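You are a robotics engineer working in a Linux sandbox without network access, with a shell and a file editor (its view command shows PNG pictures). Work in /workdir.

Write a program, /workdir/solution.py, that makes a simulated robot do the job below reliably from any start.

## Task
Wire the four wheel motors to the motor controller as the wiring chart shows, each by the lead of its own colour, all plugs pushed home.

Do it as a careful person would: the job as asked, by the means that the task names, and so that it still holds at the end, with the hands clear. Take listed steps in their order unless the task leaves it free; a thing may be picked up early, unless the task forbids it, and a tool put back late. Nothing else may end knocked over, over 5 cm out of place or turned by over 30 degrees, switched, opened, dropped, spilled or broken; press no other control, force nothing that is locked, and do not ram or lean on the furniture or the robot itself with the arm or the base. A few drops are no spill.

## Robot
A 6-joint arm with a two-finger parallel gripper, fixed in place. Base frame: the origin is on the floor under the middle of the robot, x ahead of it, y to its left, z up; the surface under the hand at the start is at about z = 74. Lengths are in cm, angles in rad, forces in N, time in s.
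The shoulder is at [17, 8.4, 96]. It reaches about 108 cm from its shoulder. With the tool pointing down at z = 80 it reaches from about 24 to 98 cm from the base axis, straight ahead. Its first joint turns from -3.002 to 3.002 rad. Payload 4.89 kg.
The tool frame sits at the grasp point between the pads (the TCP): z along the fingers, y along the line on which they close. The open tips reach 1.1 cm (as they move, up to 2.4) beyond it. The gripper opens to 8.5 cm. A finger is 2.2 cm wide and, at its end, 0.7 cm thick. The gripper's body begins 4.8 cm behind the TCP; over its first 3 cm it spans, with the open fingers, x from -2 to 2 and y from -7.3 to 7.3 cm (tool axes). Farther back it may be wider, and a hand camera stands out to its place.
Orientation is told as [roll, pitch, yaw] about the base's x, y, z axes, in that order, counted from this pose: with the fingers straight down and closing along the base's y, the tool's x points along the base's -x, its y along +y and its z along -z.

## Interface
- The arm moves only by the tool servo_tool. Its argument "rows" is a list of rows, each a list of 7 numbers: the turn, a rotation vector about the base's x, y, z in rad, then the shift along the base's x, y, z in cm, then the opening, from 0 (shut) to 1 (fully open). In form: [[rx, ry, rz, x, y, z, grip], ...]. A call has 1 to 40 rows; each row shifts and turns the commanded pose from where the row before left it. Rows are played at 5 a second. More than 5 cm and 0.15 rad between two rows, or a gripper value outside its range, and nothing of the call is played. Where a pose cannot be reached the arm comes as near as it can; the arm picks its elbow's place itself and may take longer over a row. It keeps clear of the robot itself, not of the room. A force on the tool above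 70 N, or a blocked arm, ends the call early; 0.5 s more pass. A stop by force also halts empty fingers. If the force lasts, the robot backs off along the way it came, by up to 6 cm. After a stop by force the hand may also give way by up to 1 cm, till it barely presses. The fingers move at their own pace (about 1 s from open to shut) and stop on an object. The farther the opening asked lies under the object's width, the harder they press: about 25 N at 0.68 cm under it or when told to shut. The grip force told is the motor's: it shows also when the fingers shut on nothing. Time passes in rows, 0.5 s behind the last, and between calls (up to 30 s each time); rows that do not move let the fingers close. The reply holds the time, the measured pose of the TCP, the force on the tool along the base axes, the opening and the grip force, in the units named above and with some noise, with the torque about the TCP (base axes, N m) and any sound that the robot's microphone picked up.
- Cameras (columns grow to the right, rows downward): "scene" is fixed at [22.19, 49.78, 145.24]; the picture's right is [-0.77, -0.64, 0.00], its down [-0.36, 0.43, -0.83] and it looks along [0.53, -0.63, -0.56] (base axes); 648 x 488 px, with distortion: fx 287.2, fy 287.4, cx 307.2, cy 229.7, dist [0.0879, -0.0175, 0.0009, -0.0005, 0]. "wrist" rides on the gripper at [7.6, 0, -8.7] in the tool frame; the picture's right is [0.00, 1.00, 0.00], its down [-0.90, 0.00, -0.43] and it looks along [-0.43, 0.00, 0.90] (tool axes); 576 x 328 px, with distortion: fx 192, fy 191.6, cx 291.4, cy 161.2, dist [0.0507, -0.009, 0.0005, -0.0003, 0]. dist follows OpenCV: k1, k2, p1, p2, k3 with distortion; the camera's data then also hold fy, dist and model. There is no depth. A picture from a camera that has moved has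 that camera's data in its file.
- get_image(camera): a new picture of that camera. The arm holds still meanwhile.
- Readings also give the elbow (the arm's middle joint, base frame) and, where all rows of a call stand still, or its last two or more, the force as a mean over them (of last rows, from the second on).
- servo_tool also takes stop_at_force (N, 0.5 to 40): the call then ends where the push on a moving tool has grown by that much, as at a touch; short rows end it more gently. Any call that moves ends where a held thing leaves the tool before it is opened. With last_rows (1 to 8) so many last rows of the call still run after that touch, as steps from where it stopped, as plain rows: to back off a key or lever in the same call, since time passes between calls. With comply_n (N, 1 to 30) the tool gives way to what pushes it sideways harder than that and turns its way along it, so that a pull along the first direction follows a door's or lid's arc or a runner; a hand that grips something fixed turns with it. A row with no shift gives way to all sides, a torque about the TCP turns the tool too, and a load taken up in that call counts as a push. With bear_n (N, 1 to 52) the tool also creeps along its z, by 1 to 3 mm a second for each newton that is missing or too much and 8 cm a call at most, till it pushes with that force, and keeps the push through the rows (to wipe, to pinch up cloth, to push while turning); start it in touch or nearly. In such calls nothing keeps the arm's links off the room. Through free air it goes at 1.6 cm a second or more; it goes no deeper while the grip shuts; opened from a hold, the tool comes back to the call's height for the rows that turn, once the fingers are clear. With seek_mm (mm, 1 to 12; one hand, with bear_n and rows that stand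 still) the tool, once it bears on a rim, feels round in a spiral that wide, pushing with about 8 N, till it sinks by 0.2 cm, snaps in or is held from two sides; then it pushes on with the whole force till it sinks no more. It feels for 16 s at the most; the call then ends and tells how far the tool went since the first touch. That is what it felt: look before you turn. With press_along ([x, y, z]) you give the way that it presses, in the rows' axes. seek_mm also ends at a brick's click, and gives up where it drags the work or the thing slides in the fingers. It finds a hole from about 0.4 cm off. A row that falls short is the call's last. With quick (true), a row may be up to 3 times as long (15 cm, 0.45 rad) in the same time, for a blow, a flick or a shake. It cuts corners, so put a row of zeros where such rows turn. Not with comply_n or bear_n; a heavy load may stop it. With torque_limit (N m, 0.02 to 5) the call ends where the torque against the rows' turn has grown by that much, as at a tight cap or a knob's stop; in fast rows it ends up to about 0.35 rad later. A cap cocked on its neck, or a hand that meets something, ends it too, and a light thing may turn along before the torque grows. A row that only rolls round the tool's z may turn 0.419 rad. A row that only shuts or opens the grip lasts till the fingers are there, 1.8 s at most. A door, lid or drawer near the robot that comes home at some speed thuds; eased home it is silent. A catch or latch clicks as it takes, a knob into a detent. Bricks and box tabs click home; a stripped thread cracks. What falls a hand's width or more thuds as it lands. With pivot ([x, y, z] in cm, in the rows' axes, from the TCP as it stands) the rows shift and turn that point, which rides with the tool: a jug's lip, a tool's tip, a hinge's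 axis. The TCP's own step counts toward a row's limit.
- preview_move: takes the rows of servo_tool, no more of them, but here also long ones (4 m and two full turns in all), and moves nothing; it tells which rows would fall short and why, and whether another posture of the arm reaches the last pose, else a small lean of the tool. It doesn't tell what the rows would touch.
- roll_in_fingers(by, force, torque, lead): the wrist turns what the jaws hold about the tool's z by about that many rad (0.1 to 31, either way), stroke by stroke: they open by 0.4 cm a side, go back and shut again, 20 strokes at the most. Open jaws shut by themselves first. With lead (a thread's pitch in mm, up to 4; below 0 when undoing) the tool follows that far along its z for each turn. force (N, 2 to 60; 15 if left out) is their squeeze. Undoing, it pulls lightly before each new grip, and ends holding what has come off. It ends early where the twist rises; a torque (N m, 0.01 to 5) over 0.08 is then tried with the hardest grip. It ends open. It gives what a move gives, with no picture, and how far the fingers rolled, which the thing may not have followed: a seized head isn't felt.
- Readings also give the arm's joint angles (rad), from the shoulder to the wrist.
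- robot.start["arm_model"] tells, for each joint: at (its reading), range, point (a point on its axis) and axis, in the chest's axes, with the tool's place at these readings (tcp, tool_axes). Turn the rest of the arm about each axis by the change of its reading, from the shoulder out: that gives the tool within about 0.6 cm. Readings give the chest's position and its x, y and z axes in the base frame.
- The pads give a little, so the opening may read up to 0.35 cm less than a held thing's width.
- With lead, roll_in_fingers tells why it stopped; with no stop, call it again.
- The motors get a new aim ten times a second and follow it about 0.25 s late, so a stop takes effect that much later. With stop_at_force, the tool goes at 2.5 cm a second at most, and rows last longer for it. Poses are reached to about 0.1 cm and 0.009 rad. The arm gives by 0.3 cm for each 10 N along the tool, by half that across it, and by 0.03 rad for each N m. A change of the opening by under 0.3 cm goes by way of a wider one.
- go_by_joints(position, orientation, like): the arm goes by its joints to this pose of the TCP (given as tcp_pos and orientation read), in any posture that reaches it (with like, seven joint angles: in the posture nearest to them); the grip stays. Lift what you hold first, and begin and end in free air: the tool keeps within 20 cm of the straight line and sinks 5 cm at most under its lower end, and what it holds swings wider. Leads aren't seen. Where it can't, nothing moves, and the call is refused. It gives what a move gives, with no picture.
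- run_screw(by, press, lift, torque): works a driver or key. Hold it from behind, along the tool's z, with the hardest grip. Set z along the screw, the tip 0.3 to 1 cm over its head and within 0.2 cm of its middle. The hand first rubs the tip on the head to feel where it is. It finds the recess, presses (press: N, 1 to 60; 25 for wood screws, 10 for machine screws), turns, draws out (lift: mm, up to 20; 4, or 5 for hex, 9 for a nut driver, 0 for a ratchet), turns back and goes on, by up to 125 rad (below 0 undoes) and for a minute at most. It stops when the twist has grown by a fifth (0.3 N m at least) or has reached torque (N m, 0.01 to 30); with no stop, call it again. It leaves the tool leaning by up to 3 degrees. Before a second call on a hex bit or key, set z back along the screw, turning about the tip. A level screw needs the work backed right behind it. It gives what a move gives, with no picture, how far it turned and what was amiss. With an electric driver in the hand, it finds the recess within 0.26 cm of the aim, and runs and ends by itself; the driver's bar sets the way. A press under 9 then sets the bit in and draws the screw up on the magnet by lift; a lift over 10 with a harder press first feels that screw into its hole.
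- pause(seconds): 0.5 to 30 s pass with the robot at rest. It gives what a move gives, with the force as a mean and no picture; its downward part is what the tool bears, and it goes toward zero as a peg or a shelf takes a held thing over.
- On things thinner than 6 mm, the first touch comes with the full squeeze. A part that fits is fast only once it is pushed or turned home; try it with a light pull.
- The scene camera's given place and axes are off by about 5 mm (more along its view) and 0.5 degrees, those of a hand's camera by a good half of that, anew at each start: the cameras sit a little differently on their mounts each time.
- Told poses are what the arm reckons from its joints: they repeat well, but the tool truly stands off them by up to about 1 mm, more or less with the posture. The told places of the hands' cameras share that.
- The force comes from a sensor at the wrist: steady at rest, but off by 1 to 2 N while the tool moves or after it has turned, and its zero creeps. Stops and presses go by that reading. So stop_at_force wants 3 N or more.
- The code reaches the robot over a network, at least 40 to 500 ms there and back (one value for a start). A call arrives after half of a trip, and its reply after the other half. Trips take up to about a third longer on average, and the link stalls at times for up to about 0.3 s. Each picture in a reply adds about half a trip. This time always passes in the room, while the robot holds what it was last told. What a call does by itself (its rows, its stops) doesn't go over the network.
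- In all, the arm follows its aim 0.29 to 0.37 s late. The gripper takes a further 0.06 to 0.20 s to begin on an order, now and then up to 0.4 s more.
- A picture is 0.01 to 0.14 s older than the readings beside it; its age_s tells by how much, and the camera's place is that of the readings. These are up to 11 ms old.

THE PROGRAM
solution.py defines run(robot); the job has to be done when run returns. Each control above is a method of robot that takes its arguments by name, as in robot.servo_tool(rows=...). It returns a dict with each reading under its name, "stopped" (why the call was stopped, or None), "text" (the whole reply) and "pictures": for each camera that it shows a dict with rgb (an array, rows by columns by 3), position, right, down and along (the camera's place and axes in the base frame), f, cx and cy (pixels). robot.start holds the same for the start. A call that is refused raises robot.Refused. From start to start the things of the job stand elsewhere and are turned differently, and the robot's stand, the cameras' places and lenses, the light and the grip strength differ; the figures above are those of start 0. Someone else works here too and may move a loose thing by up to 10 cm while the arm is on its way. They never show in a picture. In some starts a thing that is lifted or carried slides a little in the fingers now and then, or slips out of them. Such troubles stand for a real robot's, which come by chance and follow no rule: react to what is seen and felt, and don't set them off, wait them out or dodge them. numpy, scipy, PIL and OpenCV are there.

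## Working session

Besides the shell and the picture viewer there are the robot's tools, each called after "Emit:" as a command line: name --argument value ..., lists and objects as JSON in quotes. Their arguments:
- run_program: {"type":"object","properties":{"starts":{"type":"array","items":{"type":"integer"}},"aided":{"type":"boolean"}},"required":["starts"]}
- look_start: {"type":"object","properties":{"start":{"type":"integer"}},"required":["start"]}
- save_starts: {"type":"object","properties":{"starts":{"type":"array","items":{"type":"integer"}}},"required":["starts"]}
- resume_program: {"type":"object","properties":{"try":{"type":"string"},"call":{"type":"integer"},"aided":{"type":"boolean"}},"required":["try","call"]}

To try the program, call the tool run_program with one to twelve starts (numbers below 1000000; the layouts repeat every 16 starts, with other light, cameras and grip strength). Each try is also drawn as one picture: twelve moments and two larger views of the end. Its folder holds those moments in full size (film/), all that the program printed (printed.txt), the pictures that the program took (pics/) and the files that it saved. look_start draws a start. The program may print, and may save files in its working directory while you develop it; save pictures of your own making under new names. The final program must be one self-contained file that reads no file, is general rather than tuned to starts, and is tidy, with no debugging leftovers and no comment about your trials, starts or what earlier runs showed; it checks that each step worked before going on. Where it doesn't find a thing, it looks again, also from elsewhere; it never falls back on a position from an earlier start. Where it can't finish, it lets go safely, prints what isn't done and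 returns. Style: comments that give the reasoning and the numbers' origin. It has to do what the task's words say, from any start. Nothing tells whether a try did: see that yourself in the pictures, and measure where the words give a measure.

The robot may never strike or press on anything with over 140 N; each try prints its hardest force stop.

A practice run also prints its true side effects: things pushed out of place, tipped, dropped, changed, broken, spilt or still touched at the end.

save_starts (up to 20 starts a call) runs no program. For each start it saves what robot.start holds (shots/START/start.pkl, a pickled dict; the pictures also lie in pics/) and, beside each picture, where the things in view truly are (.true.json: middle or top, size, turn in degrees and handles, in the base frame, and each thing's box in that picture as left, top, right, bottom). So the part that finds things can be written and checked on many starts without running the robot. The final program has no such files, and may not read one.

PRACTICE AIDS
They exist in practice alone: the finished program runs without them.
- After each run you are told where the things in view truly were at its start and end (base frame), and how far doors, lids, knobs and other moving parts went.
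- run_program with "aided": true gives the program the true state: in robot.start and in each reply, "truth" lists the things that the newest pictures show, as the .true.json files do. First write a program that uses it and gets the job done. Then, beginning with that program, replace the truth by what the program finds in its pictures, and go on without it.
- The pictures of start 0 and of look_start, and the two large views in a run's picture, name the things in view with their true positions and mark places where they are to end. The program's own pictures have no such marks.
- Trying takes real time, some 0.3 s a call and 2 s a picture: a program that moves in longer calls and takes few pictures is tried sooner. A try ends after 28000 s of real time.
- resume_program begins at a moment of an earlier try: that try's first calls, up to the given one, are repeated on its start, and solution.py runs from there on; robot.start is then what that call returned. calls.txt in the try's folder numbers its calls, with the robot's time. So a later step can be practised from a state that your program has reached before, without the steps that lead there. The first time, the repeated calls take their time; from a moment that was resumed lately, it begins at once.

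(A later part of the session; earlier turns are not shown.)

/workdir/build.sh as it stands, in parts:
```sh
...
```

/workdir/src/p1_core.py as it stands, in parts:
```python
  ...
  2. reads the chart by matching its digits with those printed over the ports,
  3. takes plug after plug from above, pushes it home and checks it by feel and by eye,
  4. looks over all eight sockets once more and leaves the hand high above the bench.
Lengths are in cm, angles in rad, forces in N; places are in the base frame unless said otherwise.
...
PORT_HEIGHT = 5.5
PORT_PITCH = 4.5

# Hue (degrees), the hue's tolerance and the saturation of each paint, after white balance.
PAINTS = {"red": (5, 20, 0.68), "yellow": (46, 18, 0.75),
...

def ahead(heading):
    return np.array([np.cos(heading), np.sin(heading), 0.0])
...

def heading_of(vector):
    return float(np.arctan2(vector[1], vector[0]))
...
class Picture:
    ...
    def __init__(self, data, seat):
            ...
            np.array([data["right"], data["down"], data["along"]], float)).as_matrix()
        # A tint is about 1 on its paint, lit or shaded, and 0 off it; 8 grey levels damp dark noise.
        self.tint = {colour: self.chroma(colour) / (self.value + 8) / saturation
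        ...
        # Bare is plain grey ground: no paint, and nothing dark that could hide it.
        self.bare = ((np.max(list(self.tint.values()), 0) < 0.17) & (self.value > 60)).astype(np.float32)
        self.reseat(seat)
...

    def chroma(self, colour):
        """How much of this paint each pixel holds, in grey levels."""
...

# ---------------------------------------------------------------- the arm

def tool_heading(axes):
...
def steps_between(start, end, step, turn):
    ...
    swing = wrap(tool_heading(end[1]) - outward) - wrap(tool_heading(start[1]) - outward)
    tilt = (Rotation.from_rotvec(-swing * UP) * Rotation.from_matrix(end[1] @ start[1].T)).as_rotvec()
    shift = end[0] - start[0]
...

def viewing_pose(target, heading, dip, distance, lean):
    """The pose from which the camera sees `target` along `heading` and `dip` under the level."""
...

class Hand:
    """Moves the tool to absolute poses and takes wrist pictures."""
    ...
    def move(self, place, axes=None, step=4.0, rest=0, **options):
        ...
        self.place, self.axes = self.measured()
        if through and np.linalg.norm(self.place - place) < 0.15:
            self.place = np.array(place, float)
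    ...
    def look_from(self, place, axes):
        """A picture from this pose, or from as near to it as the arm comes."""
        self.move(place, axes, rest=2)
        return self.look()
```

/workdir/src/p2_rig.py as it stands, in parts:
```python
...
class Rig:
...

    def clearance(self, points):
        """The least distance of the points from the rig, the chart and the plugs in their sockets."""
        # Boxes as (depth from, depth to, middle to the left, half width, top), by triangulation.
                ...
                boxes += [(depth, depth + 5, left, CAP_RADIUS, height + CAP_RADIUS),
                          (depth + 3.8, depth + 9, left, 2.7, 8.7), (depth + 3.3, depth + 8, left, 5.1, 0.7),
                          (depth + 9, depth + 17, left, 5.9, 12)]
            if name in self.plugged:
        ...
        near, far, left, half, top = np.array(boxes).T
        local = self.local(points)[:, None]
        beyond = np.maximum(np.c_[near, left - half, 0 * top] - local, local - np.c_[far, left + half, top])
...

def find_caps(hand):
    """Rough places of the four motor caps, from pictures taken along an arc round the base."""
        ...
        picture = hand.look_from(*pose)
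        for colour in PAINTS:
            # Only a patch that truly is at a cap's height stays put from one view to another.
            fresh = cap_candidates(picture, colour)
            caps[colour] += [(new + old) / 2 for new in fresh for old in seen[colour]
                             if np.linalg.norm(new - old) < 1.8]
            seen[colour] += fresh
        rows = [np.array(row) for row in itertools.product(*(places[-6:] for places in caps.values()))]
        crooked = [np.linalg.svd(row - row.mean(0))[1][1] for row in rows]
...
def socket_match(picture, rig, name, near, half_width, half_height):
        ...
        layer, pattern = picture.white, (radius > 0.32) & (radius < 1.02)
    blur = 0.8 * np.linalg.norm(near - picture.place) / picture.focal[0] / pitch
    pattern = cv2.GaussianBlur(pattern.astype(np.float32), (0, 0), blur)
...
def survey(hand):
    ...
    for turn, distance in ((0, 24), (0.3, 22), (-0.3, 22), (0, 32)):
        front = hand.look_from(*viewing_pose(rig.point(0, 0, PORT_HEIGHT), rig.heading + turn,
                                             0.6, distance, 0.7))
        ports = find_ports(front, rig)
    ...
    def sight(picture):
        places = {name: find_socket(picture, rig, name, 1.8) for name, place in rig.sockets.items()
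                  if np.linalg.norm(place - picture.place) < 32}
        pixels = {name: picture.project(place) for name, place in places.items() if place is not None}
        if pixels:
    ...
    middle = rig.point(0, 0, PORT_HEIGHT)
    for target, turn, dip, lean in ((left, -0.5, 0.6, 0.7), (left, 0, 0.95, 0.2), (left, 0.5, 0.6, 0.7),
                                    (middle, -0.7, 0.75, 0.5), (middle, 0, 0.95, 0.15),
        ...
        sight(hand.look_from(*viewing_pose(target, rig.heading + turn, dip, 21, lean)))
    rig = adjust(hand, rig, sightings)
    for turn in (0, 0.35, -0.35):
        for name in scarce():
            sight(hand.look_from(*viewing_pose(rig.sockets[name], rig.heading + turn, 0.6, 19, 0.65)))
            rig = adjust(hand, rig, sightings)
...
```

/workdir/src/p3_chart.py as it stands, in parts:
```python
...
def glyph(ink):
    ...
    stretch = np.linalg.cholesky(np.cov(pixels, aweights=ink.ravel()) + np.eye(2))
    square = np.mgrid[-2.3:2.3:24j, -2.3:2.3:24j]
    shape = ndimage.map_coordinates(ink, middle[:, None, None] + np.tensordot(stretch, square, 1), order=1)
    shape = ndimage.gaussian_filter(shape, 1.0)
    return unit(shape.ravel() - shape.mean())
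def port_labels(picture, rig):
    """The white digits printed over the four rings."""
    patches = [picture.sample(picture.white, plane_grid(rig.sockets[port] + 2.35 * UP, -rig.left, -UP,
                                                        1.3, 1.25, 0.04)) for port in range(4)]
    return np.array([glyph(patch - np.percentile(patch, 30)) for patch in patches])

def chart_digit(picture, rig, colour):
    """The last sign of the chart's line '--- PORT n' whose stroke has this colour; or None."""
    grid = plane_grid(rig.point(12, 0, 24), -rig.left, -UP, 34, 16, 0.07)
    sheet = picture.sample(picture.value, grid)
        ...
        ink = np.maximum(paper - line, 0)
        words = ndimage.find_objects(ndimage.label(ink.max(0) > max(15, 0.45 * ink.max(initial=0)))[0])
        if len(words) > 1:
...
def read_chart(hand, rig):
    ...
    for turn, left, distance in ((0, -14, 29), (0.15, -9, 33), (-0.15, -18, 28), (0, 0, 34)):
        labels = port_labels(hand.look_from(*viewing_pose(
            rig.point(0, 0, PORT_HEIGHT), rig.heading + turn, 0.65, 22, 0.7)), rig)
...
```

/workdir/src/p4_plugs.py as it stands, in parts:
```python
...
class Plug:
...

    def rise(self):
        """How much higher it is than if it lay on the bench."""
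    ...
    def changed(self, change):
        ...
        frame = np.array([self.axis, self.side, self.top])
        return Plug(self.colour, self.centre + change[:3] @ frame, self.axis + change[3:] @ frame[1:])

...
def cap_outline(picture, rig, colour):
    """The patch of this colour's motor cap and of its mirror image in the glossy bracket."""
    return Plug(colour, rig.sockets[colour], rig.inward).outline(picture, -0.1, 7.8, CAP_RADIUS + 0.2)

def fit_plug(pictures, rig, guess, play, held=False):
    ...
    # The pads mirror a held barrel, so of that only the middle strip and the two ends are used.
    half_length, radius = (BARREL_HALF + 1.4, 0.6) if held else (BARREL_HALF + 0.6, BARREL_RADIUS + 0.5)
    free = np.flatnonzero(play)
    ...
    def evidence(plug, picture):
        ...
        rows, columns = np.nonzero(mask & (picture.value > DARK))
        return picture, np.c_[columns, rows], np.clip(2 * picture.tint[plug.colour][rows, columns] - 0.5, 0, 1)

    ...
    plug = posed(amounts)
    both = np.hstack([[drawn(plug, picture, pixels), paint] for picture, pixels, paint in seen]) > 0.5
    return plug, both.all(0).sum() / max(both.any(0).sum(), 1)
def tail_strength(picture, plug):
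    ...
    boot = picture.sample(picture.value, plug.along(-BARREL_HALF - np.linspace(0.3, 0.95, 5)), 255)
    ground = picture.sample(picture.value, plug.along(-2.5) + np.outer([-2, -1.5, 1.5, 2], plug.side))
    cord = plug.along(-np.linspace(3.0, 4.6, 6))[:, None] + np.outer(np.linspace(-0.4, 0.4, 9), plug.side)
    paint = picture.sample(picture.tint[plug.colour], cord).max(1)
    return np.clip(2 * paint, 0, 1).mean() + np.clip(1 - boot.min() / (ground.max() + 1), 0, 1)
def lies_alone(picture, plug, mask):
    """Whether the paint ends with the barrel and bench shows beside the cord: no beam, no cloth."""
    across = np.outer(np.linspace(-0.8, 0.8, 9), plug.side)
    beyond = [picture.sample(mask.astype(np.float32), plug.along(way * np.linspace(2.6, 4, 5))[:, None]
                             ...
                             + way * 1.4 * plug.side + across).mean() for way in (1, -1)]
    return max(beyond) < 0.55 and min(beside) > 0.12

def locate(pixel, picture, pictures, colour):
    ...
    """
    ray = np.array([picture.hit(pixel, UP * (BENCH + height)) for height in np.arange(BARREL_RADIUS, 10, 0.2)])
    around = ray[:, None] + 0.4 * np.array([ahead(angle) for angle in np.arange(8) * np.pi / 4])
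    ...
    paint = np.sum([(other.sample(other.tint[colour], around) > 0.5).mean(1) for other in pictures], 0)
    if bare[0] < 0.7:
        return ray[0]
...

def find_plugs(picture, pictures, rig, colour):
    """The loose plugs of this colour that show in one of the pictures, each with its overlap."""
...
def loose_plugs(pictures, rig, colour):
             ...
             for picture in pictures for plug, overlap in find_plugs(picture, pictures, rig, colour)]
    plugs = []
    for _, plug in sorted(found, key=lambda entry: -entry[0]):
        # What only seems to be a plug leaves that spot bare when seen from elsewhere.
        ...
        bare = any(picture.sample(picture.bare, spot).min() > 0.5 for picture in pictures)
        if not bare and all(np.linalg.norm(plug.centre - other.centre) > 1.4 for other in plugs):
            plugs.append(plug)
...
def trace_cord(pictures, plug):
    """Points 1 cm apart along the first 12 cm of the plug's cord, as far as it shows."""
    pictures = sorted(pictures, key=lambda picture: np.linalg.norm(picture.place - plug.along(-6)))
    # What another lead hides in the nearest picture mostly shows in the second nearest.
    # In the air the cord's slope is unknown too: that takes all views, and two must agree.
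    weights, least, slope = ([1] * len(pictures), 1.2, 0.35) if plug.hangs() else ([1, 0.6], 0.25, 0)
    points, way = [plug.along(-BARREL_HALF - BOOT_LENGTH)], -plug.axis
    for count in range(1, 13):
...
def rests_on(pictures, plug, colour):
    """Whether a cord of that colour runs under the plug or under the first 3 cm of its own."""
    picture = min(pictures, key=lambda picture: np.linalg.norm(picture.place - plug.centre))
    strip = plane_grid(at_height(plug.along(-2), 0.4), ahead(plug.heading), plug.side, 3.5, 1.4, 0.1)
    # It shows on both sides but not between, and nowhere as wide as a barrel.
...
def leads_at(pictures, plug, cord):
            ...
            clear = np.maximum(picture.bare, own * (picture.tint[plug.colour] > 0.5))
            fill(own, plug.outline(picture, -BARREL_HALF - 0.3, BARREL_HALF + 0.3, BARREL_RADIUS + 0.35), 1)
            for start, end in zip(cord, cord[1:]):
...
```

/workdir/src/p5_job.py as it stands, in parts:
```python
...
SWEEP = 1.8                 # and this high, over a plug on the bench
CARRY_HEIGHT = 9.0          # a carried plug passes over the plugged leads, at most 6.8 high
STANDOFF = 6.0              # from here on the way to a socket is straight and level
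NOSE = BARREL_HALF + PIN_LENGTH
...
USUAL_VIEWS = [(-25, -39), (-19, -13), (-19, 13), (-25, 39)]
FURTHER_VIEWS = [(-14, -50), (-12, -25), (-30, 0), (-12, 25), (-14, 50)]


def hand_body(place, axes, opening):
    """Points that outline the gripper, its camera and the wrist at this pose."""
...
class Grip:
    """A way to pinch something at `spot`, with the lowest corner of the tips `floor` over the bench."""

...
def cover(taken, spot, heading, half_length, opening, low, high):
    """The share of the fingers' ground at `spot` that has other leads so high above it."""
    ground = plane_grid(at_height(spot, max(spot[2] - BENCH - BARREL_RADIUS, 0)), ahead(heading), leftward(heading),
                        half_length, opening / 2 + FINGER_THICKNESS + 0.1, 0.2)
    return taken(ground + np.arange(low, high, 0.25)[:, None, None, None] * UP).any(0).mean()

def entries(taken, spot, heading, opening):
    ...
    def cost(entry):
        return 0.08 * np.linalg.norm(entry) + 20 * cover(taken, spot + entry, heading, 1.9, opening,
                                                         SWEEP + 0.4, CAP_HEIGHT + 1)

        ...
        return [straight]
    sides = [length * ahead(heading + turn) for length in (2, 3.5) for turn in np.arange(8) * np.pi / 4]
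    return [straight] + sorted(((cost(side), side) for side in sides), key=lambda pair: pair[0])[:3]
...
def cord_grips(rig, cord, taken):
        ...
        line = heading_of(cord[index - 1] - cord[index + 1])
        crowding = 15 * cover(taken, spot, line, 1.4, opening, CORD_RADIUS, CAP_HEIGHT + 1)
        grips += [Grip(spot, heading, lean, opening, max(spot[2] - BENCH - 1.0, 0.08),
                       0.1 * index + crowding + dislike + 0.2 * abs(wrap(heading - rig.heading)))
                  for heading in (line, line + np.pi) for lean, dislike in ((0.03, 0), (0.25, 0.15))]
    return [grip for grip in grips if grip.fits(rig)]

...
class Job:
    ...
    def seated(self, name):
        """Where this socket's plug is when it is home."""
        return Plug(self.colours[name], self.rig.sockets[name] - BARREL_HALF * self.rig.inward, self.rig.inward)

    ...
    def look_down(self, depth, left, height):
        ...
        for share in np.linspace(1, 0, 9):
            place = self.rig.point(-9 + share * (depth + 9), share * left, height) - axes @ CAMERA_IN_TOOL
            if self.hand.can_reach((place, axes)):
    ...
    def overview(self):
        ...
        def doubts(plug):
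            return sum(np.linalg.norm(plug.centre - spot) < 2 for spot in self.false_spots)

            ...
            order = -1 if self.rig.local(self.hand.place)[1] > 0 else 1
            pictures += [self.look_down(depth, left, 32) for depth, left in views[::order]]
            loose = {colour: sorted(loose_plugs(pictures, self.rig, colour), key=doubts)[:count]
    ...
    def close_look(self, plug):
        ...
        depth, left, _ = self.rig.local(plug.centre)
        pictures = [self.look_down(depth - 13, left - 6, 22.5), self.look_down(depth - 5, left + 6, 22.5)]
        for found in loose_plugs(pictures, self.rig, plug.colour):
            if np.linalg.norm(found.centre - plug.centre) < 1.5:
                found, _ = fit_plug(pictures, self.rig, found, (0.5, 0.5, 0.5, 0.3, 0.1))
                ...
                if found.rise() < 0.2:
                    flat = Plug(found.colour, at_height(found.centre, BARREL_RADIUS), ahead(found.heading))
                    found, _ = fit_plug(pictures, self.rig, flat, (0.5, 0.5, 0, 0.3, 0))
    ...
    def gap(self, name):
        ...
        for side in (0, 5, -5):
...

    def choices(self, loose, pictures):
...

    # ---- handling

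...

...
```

```bash
cd /workdir && cat > e.py <<'EOF'
from ed import *
edit('p1_core')
sub('''  3. takes plug after plug from above, pushes it home and checks it by feel and by eye,
''','''  3. takes plug after plug from above, pushes it home and checks it by feel, by ear and by eye
     (a plug that cannot be gripped where it lies is first drawn clear by its cord),
''')
sub('''def ahead(heading):''','''def apart(one, other):
    return np.linalg.norm(one - other, axis=-1)


def ahead(heading):''')
sub('''def heading_of(vector):''','''def compass(count):
    """So many level directions, evenly spread."""
    return np.array([ahead(2 * np.pi * index / count) for index in range(count)])


def heading_of(vector):''')
sub('''        # A tint is about 1 on its paint, lit or shaded, and 0 off it; 8 grey levels damp dark noise.''','''        # A tint is about 1 on its paint, lit or shaded, and 0 off it; the 8 damps dark grain.''')
sub('''        self.bare = ((np.max(list(self.tint.values()), 0) < 0.17) & (self.value > 60)).astype(np.float32)''','''        unpainted = np.max(list(self.tint.values()), 0) < 0.17
        self.bare = (unpainted & (self.value > 60)).astype(np.float32)''')
sub('''    def chroma(self, colour):''','''    def pixel_size(self, point):
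        """The width that one pixel covers at this point."""
        return (point - self.place) @ self.axes[2] / self.focal[0]

    def chroma(self, colour):''')
sub('''# ---------------------------------------------------------------- the arm
''','''def thick_spots(mask, window, least):
    """The middles of the mask's thick parts as (pixel, radius in pixels), the thickest first."""
    room = cv2.GaussianBlur(cv2.distanceTransform(mask, cv2.DIST_L2, 5), (0, 0), 1.0)
    peaks = np.argwhere((room == ndimage.maximum_filter(room, window)) & (room > least))
    return sorted(((peak[::-1], room[tuple(peak)]) for peak in peaks), key=lambda spot: -spot[1])


# ---------------------------------------------------------------- the arm
''')
sub('''    tilt = (Rotation.from_rotvec(-swing * UP) * Rotation.from_matrix(end[1] @ start[1].T)).as_rotvec()''','''    whole = Rotation.from_matrix(end[1] @ start[1].T)
    tilt = (Rotation.from_rotvec(-swing * UP) * whole).as_rotvec()''')
rep('def viewing_pose','class Hand','')
sub('''        self.move(place, axes, rest=2)
        return self.look()
''','''        self.move(place, axes, rest=2)
        return self.look()

    def look_at(self, target, heading, dip, distance, lean):
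        """A picture that sees `target` from so far, along `heading` and `dip` under the level."""
        axes = tool_axes(heading, lean)
        camera = target - distance * (np.cos(dip) * ahead(heading) - np.sin(dip) * UP)
        return self.look_from(camera - axes @ CAMERA_IN_TOOL, axes)
''')

edit('p2_rig')
sub('''    def clearance(self, points):
        """The least distance of the points from the rig, the chart and the plugs in their sockets."""''','''    def from_right(self, names):
        """These sockets in their order along the row."""
        return sorted(names, key=lambda name: self.sockets[name] @ self.left)

    def clearance(self, points):
        """The least distance of the points from the rig, the chart and the seated plugs."""''')
sub('''                          (depth + 3.8, depth + 9, left, 2.7, 8.7), (depth + 3.3, depth + 8, left, 5.1, 0.7),''','''                          (depth + 3.8, depth + 9, left, 2.7, 8.7),
                          (depth + 3.3, depth + 8, left, 5.1, 0.7),''')
rep('''        local = self.local(points)[:, None]''','''def find_caps''','''        low, high = np.c_[near, left - half, 0 * top], np.c_[far, left + half, top]
        local = self.local(points)[:, None]
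        return apart(local, np.clip(local, low, high)).min()


def cap_candidates(picture, colour):
    """Places of round patches of this paint that have a cap's size if at a cap's height."""
    mask = (picture.tint[colour] > 0.55).astype(np.uint8)
    mask = cv2.morphologyEx(mask, cv2.MORPH_CLOSE, np.ones((5, 5), np.uint8))   # fills the socket
    found = []
    for pixel, radius in thick_spots(mask, 15, 3):
        ring = pixel + 2.3 * radius * compass(36)[:, :2]
        stands_alone = ndimage.map_coordinates(mask.T, ring.T, order=0).mean() < 0.2
        if stands_alone and picture.rays(pixel)[2] < -0.25:
            place = picture.hit(pixel, UP * (BENCH + CAP_HEIGHT))
            if 0.7 < radius * picture.pixel_size(place) / CAP_RADIUS < 1.35:
                found.append(place)
    return found


''')
sub('if np.linalg.norm(new - old) < 1.8]','if apart(new, old) < 1.8]')
sub('''        rows = [np.array(row) for row in itertools.product(*(places[-6:] for places in caps.values()))]''','''        # The four true caps stand in a straight row.
        latest = [places[-6:] for places in caps.values()]
        rows = [np.array(row) for row in itertools.product(*latest)]''')
sub('np.linalg.norm(near - picture.place)','apart(near, picture.place)')
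sub('''        front = hand.look_from(*viewing_pose(rig.point(0, 0, PORT_HEIGHT), rig.heading + turn,
                                             0.6, distance, 0.7))''','''        front = hand.look_at(rig.point(0, 0, PORT_HEIGHT), rig.heading + turn, 0.6, distance, 0.7)''')
sub('''                  if np.linalg.norm(place - picture.place) < 32}
        pixels = {name: picture.project(place) for name, place in places.items() if place is not None}''','''                  if apart(place, picture.place) < 32}
        pixels = {name: picture.project(place) for name, place in places.items()
                  if place is not None}''')
rep('''    for target, turn, dip, lean in ((left''','''    rig = adjust(hand, rig, sightings)
    for turn''','''    views = [(left, -0.5, 0.6, 0.7), (left, 0, 0.95, 0.2), (left, 0.5, 0.6, 0.7),
             (middle, -0.7, 0.75, 0.5), (middle, 0, 0.95, 0.15), (middle, 0.7, 0.75, 0.5),
             (right, -0.5, 0.6, 0.7), (right, 0, 0.95, 0.2), (right, 0.5, 0.6, 0.7)]
    for target, turn, dip, lean in views:
        sight(hand.look_at(target, rig.heading + turn, dip, 21, lean))
''')
sub('sight(hand.look_from(*viewing_pose(rig.sockets[name], rig.heading + turn, 0.6, 19, 0.65)))','sight(hand.look_at(rig.sockets[name], rig.heading + turn, 0.6, 19, 0.65))')

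edit('p3_chart')
sub('''    square = np.mgrid[-2.3:2.3:24j, -2.3:2.3:24j]
    shape = ndimage.map_coordinates(ink, middle[:, None, None] + np.tensordot(stretch, square, 1), order=1)
    shape = ndimage.gaussian_filter(shape, 1.0)''','''    square = middle[:, None, None] + np.tensordot(stretch, np.mgrid[-2.3:2.3:24j, -2.3:2.3:24j], 1)
    shape = ndimage.gaussian_filter(ndimage.map_coordinates(ink, square, order=1), 1.0)''')
rep('''    """The white digits printed''','''    return np.array([glyph(patch''','''    """The white digits, printed 2.35 cm over the middles of the four rings."""
    label = plane_grid(2.35 * UP, -rig.left, -UP, 1.3, 1.25, 0.04)
    patches = [picture.sample(picture.white, rig.sockets[port] + label) for port in range(4)]
''')
sub('''        words = ndimage.find_objects(ndimage.label(ink.max(0) > max(15, 0.45 * ink.max(initial=0)))[0])''','''        inked = ink.max(0) > max(15, 0.45 * ink.max(initial=0))
        words = ndimage.find_objects(ndimage.label(inked)[0])''')
rep('''        labels = port_labels(hand''','''        for colour in PAINTS:
            digit''','''        picture = hand.look_at(rig.point(0, 0, PORT_HEIGHT), rig.heading + turn, 0.65, 22, 0.7)
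        labels = port_labels(picture, rig)
        picture = hand.look_at(rig.point(12, left, 22), rig.heading, 0.35, distance, 1.05)
''')
sub('''    grid = plane_grid(rig.point(12, 0, 24)''','''    # The chart stands upright about 12 cm behind the controller's face.
    grid = plane_grid(rig.point(12, 0, 24)''')

edit('p4_plugs')
sub('''        return Plug(self.colour, self.centre + change[:3] @ frame, self.axis + change[3:] @ frame[1:])''','''        shift, turn = change[:3] @ frame, change[3:] @ frame[1:]
        return Plug(self.colour, self.centre + shift, self.axis + turn)''')
sub('''    def rise(self):''','''    def around(self, distances, offsets):
        """A row of points for each of these distances along it, so far off to its side."""
        return self.along(distances)[:, None] + np.outer(offsets, self.side)

    def rise(self):''')
sub('''    return Plug(colour, rig.sockets[colour], rig.inward).outline(picture, -0.1, 7.8, CAP_RADIUS + 0.2)''','''    cap = Plug(colour, rig.sockets[colour], rig.inward)
    return cap.outline(picture, -0.1, 7.8, CAP_RADIUS + 0.2)''')
sub('''    half_length, radius = (BARREL_HALF + 1.4, 0.6) if held else (BARREL_HALF + 0.6, BARREL_RADIUS + 0.5)''','''    half_length = BARREL_HALF + (1.4 if held else 0.6)
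    radius = 0.6 if held else BARREL_RADIUS + 0.5''')
sub('''        return picture, np.c_[columns, rows], np.clip(2 * picture.tint[plug.colour][rows, columns] - 0.5, 0, 1)''','''        paint = np.clip(2 * picture.tint[plug.colour][rows, columns] - 0.5, 0, 1)
        return picture, np.c_[columns, rows], paint''')
sub('''    both = np.hstack([[drawn(plug, picture, pixels), paint] for picture, pixels, paint in seen]) > 0.5''','''    both = np.hstack([[drawn(plug, picture, pixels) > 0.5, paint > 0.5]
                      for picture, pixels, paint in seen])''')
rep('''    ground = picture.sample(picture.value, plug.along(-2.5)''','''    paint = picture.sample(picture.tint[plug.colour], cord)''','''    ground = picture.sample(picture.value, plug.around([-2.5], [-2, -1.5, 1.5, 2]))
    cord = plug.around(-np.linspace(3.0, 4.6, 6), np.linspace(-0.4, 0.4, 9))
''')
rep('''    across = np.outer(np.linspace(-0.8''','''    return max(beyond) < 0.55''','''    across = np.linspace(-0.8, 0.8, 9)
    beyond = [picture.sample(mask, plug.around(way * np.linspace(2.6, 4, 5), across), 0.7).mean()
              for way in (1, -1)]
    beside = [picture.sample(picture.bare, plug.around(-np.linspace(2, 6, 9), side + across)).mean()
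              for side in (1.4, -1.4)]
''')
rep('''    ray = np.array([picture.hit(pixel''','''    if bare[0] < 0.7''','''    heights = BENCH + np.arange(BARREL_RADIUS, 10, 0.2)
    ray = np.array([picture.hit(pixel, height * UP) for height in heights])
    rings = ray[:, None] + 0.4 * compass(8)
    bare = np.max([other.sample(other.bare, rings).mean(1) for other in pictures], 0)
    paint = sum((other.sample(other.tint[colour], rings) > 0.5).mean(1) for other in pictures)
''')
rep('''def find_plugs''','''    plugs = []
    for _, plug in sorted(found''','''def barrel_through(picture, rig, mask, colour, spot):
    """The level plug whose barrel covers this spot of the mask, and its overlap."""
    # The longest run of paint through the spot gives the barrel's line and middle.
    steps = np.linspace(-2.2, 2.2, 23)
    lines = [Plug(colour, spot, way) for way in compass(36)[:18]]
    runs = [picture.sample(mask, line.around(steps, [-0.45, 0, 0.45])).min(1) for line in lines]
    best = int(np.argmax(np.sum(runs, 1)))
    centre = lines[best].along(np.average(steps, weights=runs[best] + 1e-6))
    # Boot and cord tell which end is the back.
    fits = [fit_plug([picture], rig, Plug(colour, centre, way * lines[best].axis), (1, 1, 0, 1, 0))
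            for way in (1, -1)]
    return max(fits, key=lambda fit: tail_strength(picture, fit[0]))


def find_plugs(picture, pictures, rig, colour):
    """The loose plugs of this colour that show in one of the pictures, each with its overlap."""
    mask = (picture.tint[colour] > 0.5).astype(np.float32)
    fill(mask, cap_outline(picture, rig, colour), 0)
    for plug in rig.plugged.values():
        if plug.colour == colour:
            fill(mask, plug.outline(picture, -2.0, BARREL_HALF, BARREL_RADIUS + 0.2), 0)
    found = []
    for pixel, radius in thick_spots(mask.astype(np.uint8), 9, 1.6):
        spot = locate(pixel, picture, pictures, colour) if picture.rays(pixel)[2] < -0.4 else None
        if spot is None or any(apart(spot, plug.centre) < BARREL_HALF for plug, _ in found):
            continue
        depth, left, _ = rig.local(spot)
        on_bench = -BENCH_FRONT < depth < 16 and abs(left) < 60
        # What seems to lie behind the controller's glossy face is a mirror image.
        mirrored = depth > 0 and abs(rig.local(picture.hit(pixel, rig.origin, rig.inward))[1]) < 10
        if mirrored or not on_bench or not 0.45 < radius * picture.pixel_size(spot) < 1.2:
            continue
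        plug, overlap = barrel_through(picture, rig, mask, colour, spot)
        if plug.rise() > 0.1:
            plug, overlap = fit_plug(pictures, rig, plug, (0.5, 0.5, 0.5, 0.3, 0.3))
        if overlap > 0.6 and tail_strength(picture, plug) > 0.8 and lies_alone(picture, plug, mask):
            found.append((plug, overlap))
    return found


def loose_plugs(pictures, rig, colour):
    """The loose plugs of this colour, the surest (well fitted, seen from near) first."""
    found = [(overlap - 0.004 * apart(plug.centre, picture.place), plug) for picture in pictures
             for plug, overlap in find_plugs(picture, pictures, rig, colour)]
''')
sub('all(np.linalg.norm(plug.centre - other.centre) > 1.4 for other in plugs)','all(apart(plug.centre, other.centre) > BARREL_HALF for other in plugs)')
sub('np.linalg.norm(picture.place - plug.along(-6))','apart(picture.place, plug.along(-6))')
sub('np.linalg.norm(picture.place - plug.centre)','apart(picture.place, plug.centre)')
rep('''    # What another lead hides in the nearest''','''    points, way = [plug''','''    if plug.hangs():    # the cord's slope is unknown too: that takes all views, and two must agree
        weights, least, slope = [1] * len(pictures), 1.2, 0.35
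    else:               # what another lead hides in the nearest view mostly shows in the next
        weights, least, slope = [1, 0.6], 0.25, 0
''')
sub('''    strip = plane_grid(at_height(plug.along(-2), 0.4), ahead(plug.heading), plug.side, 3.5, 1.4, 0.1)''','''    boot = at_height(plug.along(-2), 2 * CORD_RADIUS)
    strip = plane_grid(boot, ahead(plug.heading), plug.side, 3.5, 1.4, 0.1)''')
sub('''            fill(own, plug.outline(picture, -BARREL_HALF - 0.3, BARREL_HALF + 0.3, BARREL_RADIUS + 0.35), 1)''','''            blurred = BARREL_HALF + 0.3
            fill(own, plug.outline(picture, -blurred, blurred, BARREL_RADIUS + 0.35), 1)''')
edit('p1_core')
sub('''PORT_PITCH = 4.5
''','''PORT_PITCH = 4.5
BENCH_FRONT = 26.5          # the bench ends this far in front of the sockets
''')

edit('p5_job')
sub('''CARRY_HEIGHT = 9.0          # a carried plug passes over the plugged leads, at most 6.8 high
''','''LEAD_TOP = CAP_HEIGHT + 1   # no plugged lead arches higher
CARRY_HEIGHT = 9.0          # a carried plug passes over the plugged leads
''')
sub('''"""A way to pinch something at `spot`, with the lowest corner of the tips `floor` over the bench."""''','''"""A way to pinch something at `spot`, with the tips' lowest corner `floor` over the bench."""''')
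rep('''    ground = plane_grid(at_height(spot, max''','''    return taken(ground''','''    foot = at_height(spot, max(spot[2] - BENCH - BARREL_RADIUS, 0))
    ground = plane_grid(foot, ahead(heading), leftward(heading),
                        half_length, opening / 2 + FINGER_THICKNESS + 0.1, 0.2)
''')
sub('''        return 0.08 * np.linalg.norm(entry) + 20 * cover(taken, spot + entry, heading, 1.9, opening,
                                                         SWEEP + 0.4, CAP_HEIGHT + 1)''','''        hanging = cover(taken, spot + entry, heading, 1.9, opening, SWEEP + 0.4, LEAD_TOP)
        return 0.08 * np.linalg.norm(entry) + 20 * hanging''')
sub('''    sides = [length * ahead(heading + turn) for length in (2, 3.5) for turn in np.arange(8) * np.pi / 4]''','''    sides = [length * ahead(heading + k * np.pi / 4) for length in (2, 3.5) for k in range(8)]''')
sub('opening, CORD_RADIUS, CAP_HEIGHT + 1)','opening, CORD_RADIUS, LEAD_TOP)')
sub('''                  for heading in (line, line + np.pi) for lean, dislike in ((0.03, 0), (0.25, 0.15))]''','''                  for heading in (line, line + np.pi)
                  for lean, dislike in ((0.03, 0), (0.25, 0.15))]''')
sub('''        return Plug(self.colours[name], self.rig.sockets[name] - BARREL_HALF * self.rig.inward, self.rig.inward)''','''        inward = self.rig.inward
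        return Plug(self.colours[name], self.rig.sockets[name] - BARREL_HALF * inward, inward)''')
sub('''            place = self.rig.point(-9 + share * (depth + 9), share * left, height) - axes @ CAMERA_IN_TOOL''','''            camera = self.rig.point(-9 + share * (depth + 9), share * left, height)
            place = camera - axes @ CAMERA_IN_TOOL''')
sub('np.linalg.norm(plug.centre - spot) < 2','apart(plug.centre, spot) < 2')
sub('''        pictures = [self.look_down(depth - 13, left - 6, 22.5), self.look_down(depth - 5, left + 6, 22.5)]''','''        pictures = [self.look_down(depth - 13, left - 6, NEAR_VIEW),
                    self.look_down(depth - 5, left + 6, NEAR_VIEW)]''')
sub('[1] + side, 22.5)','[1] + side, NEAR_VIEW)')
sub('self.look_down(depth, left, 32)','self.look_down(depth, left, FAR_VIEW)')
sub('''FURTHER_VIEWS = [(-14, -50), (-12, -25), (-30, 0), (-12, 25), (-14, 50)]
''','''FURTHER_VIEWS = [(-14, -50), (-12, -25), (-30, 0), (-12, 25), (-14, 50)]
FAR_VIEW = 32.0             # from this height a cord still covers two pixels
NEAR_VIEW = 22.5            # the lowest from which the open fingers clear the rig
''')
sub('np.linalg.norm(found.centre - plug.centre) < 1.5','apart(found.centre, plug.centre) < 1.5')
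sub('''                    flat = Plug(found.colour, at_height(found.centre, BARREL_RADIUS), ahead(found.heading))''','''                    centre = at_height(found.centre, BARREL_RADIUS)
                    flat = Plug(found.colour, centre, ahead(found.heading))''')
rep('''    def choices(self''','''    # ---- handling''','''    def turn_cost(self, plug, name, mate, others, pictures):
        """How much speaks against taking this plug next, given its mate and other leads' plugs."""
        rig, socket = self.rig, self.rig.sockets[name]
        grips = barrel_grips(rig, plug, leads_at(pictures, plug, trace_cord(pictures, plug)))
        # A plug that the rig hems in is drawn out while few leads hang in the way yet;
        # one that has another lead on or beside it waits.
        cost = 30 * min([grip.cost for grip in grips] + [2 if grips else -2])
        # One that hangs on another lead is taken before that is stirred again.
        cost -= 10 * plug.rise()
        # A lead on which another plug rests would lift that with it.
        cost += 40 * any(rests_on(pictures, other, plug.colour) for other in others)
        # Leads gather in front of the controller, so the work goes from there outward.
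        cost += 1.5 * apart(socket, rig.origin) + 0.4 * apart(plug.centre, rig.origin)
        if grips:
            # The lead should not come to hang over a plug that is still loose.
            course = likely_course(self.seated(name), mate)[:, :2]
            cost += 5 * sum(max(7 - apart(course, other.centre[:2]).min(), 0) for other in others)
            # A lead follows well when its ends are drawn apart, but curls when they close in.
            if mate not in rig.plugged.values() and mate is not plug:
                cost += 2 * max(15 - (socket - mate.centre) @ unit(plug.centre - mate.centre), 0)
        return cost + 30 * self.failures[name]

    def choices(self, loose, pictures):
        """Each loose plug with its socket and a cost; the cheapest is to be taken first."""
        rig, found = self.rig, []
        for colour, plugs in loose.items():
            # Left plug to left socket, so that the lead is not twisted into a loop.
            names = rig.from_right(self.open_sockets(colour))
            plugs = sorted(plugs, key=lambda plug: plug.centre @ rig.left)
            if len(plugs) == 1:
                names.sort(key=lambda name: apart(rig.sockets[name], plugs[0].centre))
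            mates = [mate for mate in rig.plugged.values() if mate.colour == colour] or plugs[::-1]
            others = [plug for group in loose.values() for plug in group if plug.colour != colour]
            found += [(self.turn_cost(plug, name, mate, others, pictures), plug, name)
                      for plug, mate, name in zip(plugs, mates, names)]
        return sorted(found, key=lambda choice: choice[0])

''')
sub('np.linalg.norm(hand.place - grip.place) < 0.45','apart(hand.place, grip.place) < 0.45')
rep('''            crowding = sum(weight * cover''','''        # A hanging plug has''','''            crowding = (4 * cover(taken, moved.centre, moved.heading, 3.0, 5.0, CORD_RADIUS, 1.1)
                        + 12 * cover(taken, moved.centre, moved.heading, 3.0, 5.0, 1.2, LEAD_TOP))
            # The fingers should not sweep through a hanging lead on their way either.
            crowding += 15 * sum(cover(taken, spot, moved.heading, 2.0, 2.5, 2.0, LEAD_TOP)
                                 for spot in grip.spot + np.outer([0.4, 0.7, 1], shift))
            # Within 18 cm of its plugged end even a short lead hangs slack.
            taut = sum(max(apart(grip.spot + shift, anchor) - max(apart(grip.spot, anchor), 18), 0)
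                       for anchor in anchors)
            astray = max(depth + 5.5, 5.5 - BENCH_FRONT - depth, 0)     # near the rig or the edge
            pushing = unit(shift) @ unit(plug.centre - grip.spot)       # a cord only pulls well
            return 0.1 * np.linalg.norm(shift) + pushing + crowding + 0.3 * taut + astray

        shifts = [length * way for length in (5, 7, 9.5, 12) for way in compass(12)]
''')
sub('''        self.held = Plug(plug.colour, (plug.centre - place) @ axes * [1, 0, 1], plug.axis @ axes * [1, 0, 1])''','''        between_pads = axes * [1, 0, 1]
        self.held = Plug(plug.colour, (plug.centre - place) @ between_pads,
                         plug.axis @ between_pads)''')
sub('''        if out.any():
            way = [(hand.place + 0.8 * UP, hand.axes), (hand.place + out + 1.5 * UP, hand.axes)] + way''','''        if out.any():
            way = [(hand.place + shift, hand.axes) for shift in (0.8 * UP, out + 1.5 * UP)] + way''')
sub('np.linalg.norm(seen.along(NOSE) - reckoned.along(NOSE)) > 0.45','apart(seen.along(NOSE), reckoned.along(NOSE)) > 0.45')
sub('''            if not (self.holding() and hand.move(mouth - STANDOFF * inward, axes, step=0.5, rest=2)):''','''            wait = mouth - STANDOFF * inward
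            if not (self.holding() and hand.move(wait, axes, step=0.5, rest=2)):''')
sub('''"""Push the plug on until it stands out by less than `limit`; strike it off if it is gone."""''','''"""Push the plug on till it stands out less than `limit`; strike it off if it is gone."""''')
sub('for name in sorted(self.rig.plugged, key=lambda name: self.rig.sockets[name] @ self.rig.left):','for name in self.rig.from_right(self.rig.plugged):')
edit('p1_core')
sub('np.linalg.norm(self.place - place) < 0.15','apart(self.place, place) < 0.15')
edit(None)
EOF
python3 e.py && for f in src/p[0-9]*.py; do awk -v f=${f#src/} 'length>100{print f":"FNR": "$0}' $f; done; grep -n viewing_pose src/p*.py; python3 t11.py | tail -5; python3 t10.py '01[13]_*' | grep -v "^runs/[0-9a-z_]*$"; python3 t10.py '011_*'
```

```text
[[-6.3, -17.8, 5.6], [-7.3, -19.5, 6.0], [-8.3, -21.2, 6.2], [-9.5, -22.7, 6.3], [-10.8, -24.2, 5.7]]
[([-7.8, -20.3, 6.1], 0.5), ([-8.3, -21.2, 6.2], 0.6)]
blue ['green']
green []
red []
runs/011_start34 #19 miss g[  9. -43.   1.]
runs/011_start34 #19 miss g[  9. -43.   1.]
runs/011_start36
runs/011_start37
runs/011_start39
runs/011_start40
runs/011_start41
runs/011_start42
runs/011_start45
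runs/011_start47
```

```bash
cd /workdir && cat > src/dev_fault.py <<'EOF'

_rng=[None]
_carry=Job.carry
def _carry2(s,name):
    if _rng[0] is None: _rng[0]=np.random.default_rng(int(abs(s.hand.seat[0])*1e6))
    r=_rng[0]; u=r.random()
    if u<0.45:
        ch=np.array([r.uniform(-.6,.6),0,r.uniform(-.35,.35),0,r.uniform(-.15,.15)])
        s.hold(s.in_hand().changed(ch)); _p('  FAULT slide',ch); _S['ev'].append(f"S@{_S['n']}")
    elif u<0.7:
        tow=s.hand.tow; n=[0]; k=2+2*int(s.way_out(s.in_hand()).any()); f=r.uniform(0.1,1)
        def tow2(place,axes=None):
            n[0]+=1
            if n[0]==k:
                h=s.hand; ax=(Rotation.from_rotvec(f*Rotation.from_matrix(axes@h.axes.T).as_rotvec()).as_matrix())@h.axes
                tow(h.place+f*(place-h.place),ax); h.grip(2.4); h.grip(0); _p('  FAULT drop'); _S['ev'].append(f"D@{_S['n']}")
            return tow(place,axes)
        s.hand.tow=tow2
        try: return _carry(s,name)
        finally: del s.hand.tow
    return _carry(s,name)
Job.carry=_carry2
EOF
sh build.sh; cat src/dev_fault.py >> solution.py; python3 -m py_compile solution.py
```

```text
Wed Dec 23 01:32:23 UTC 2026
```

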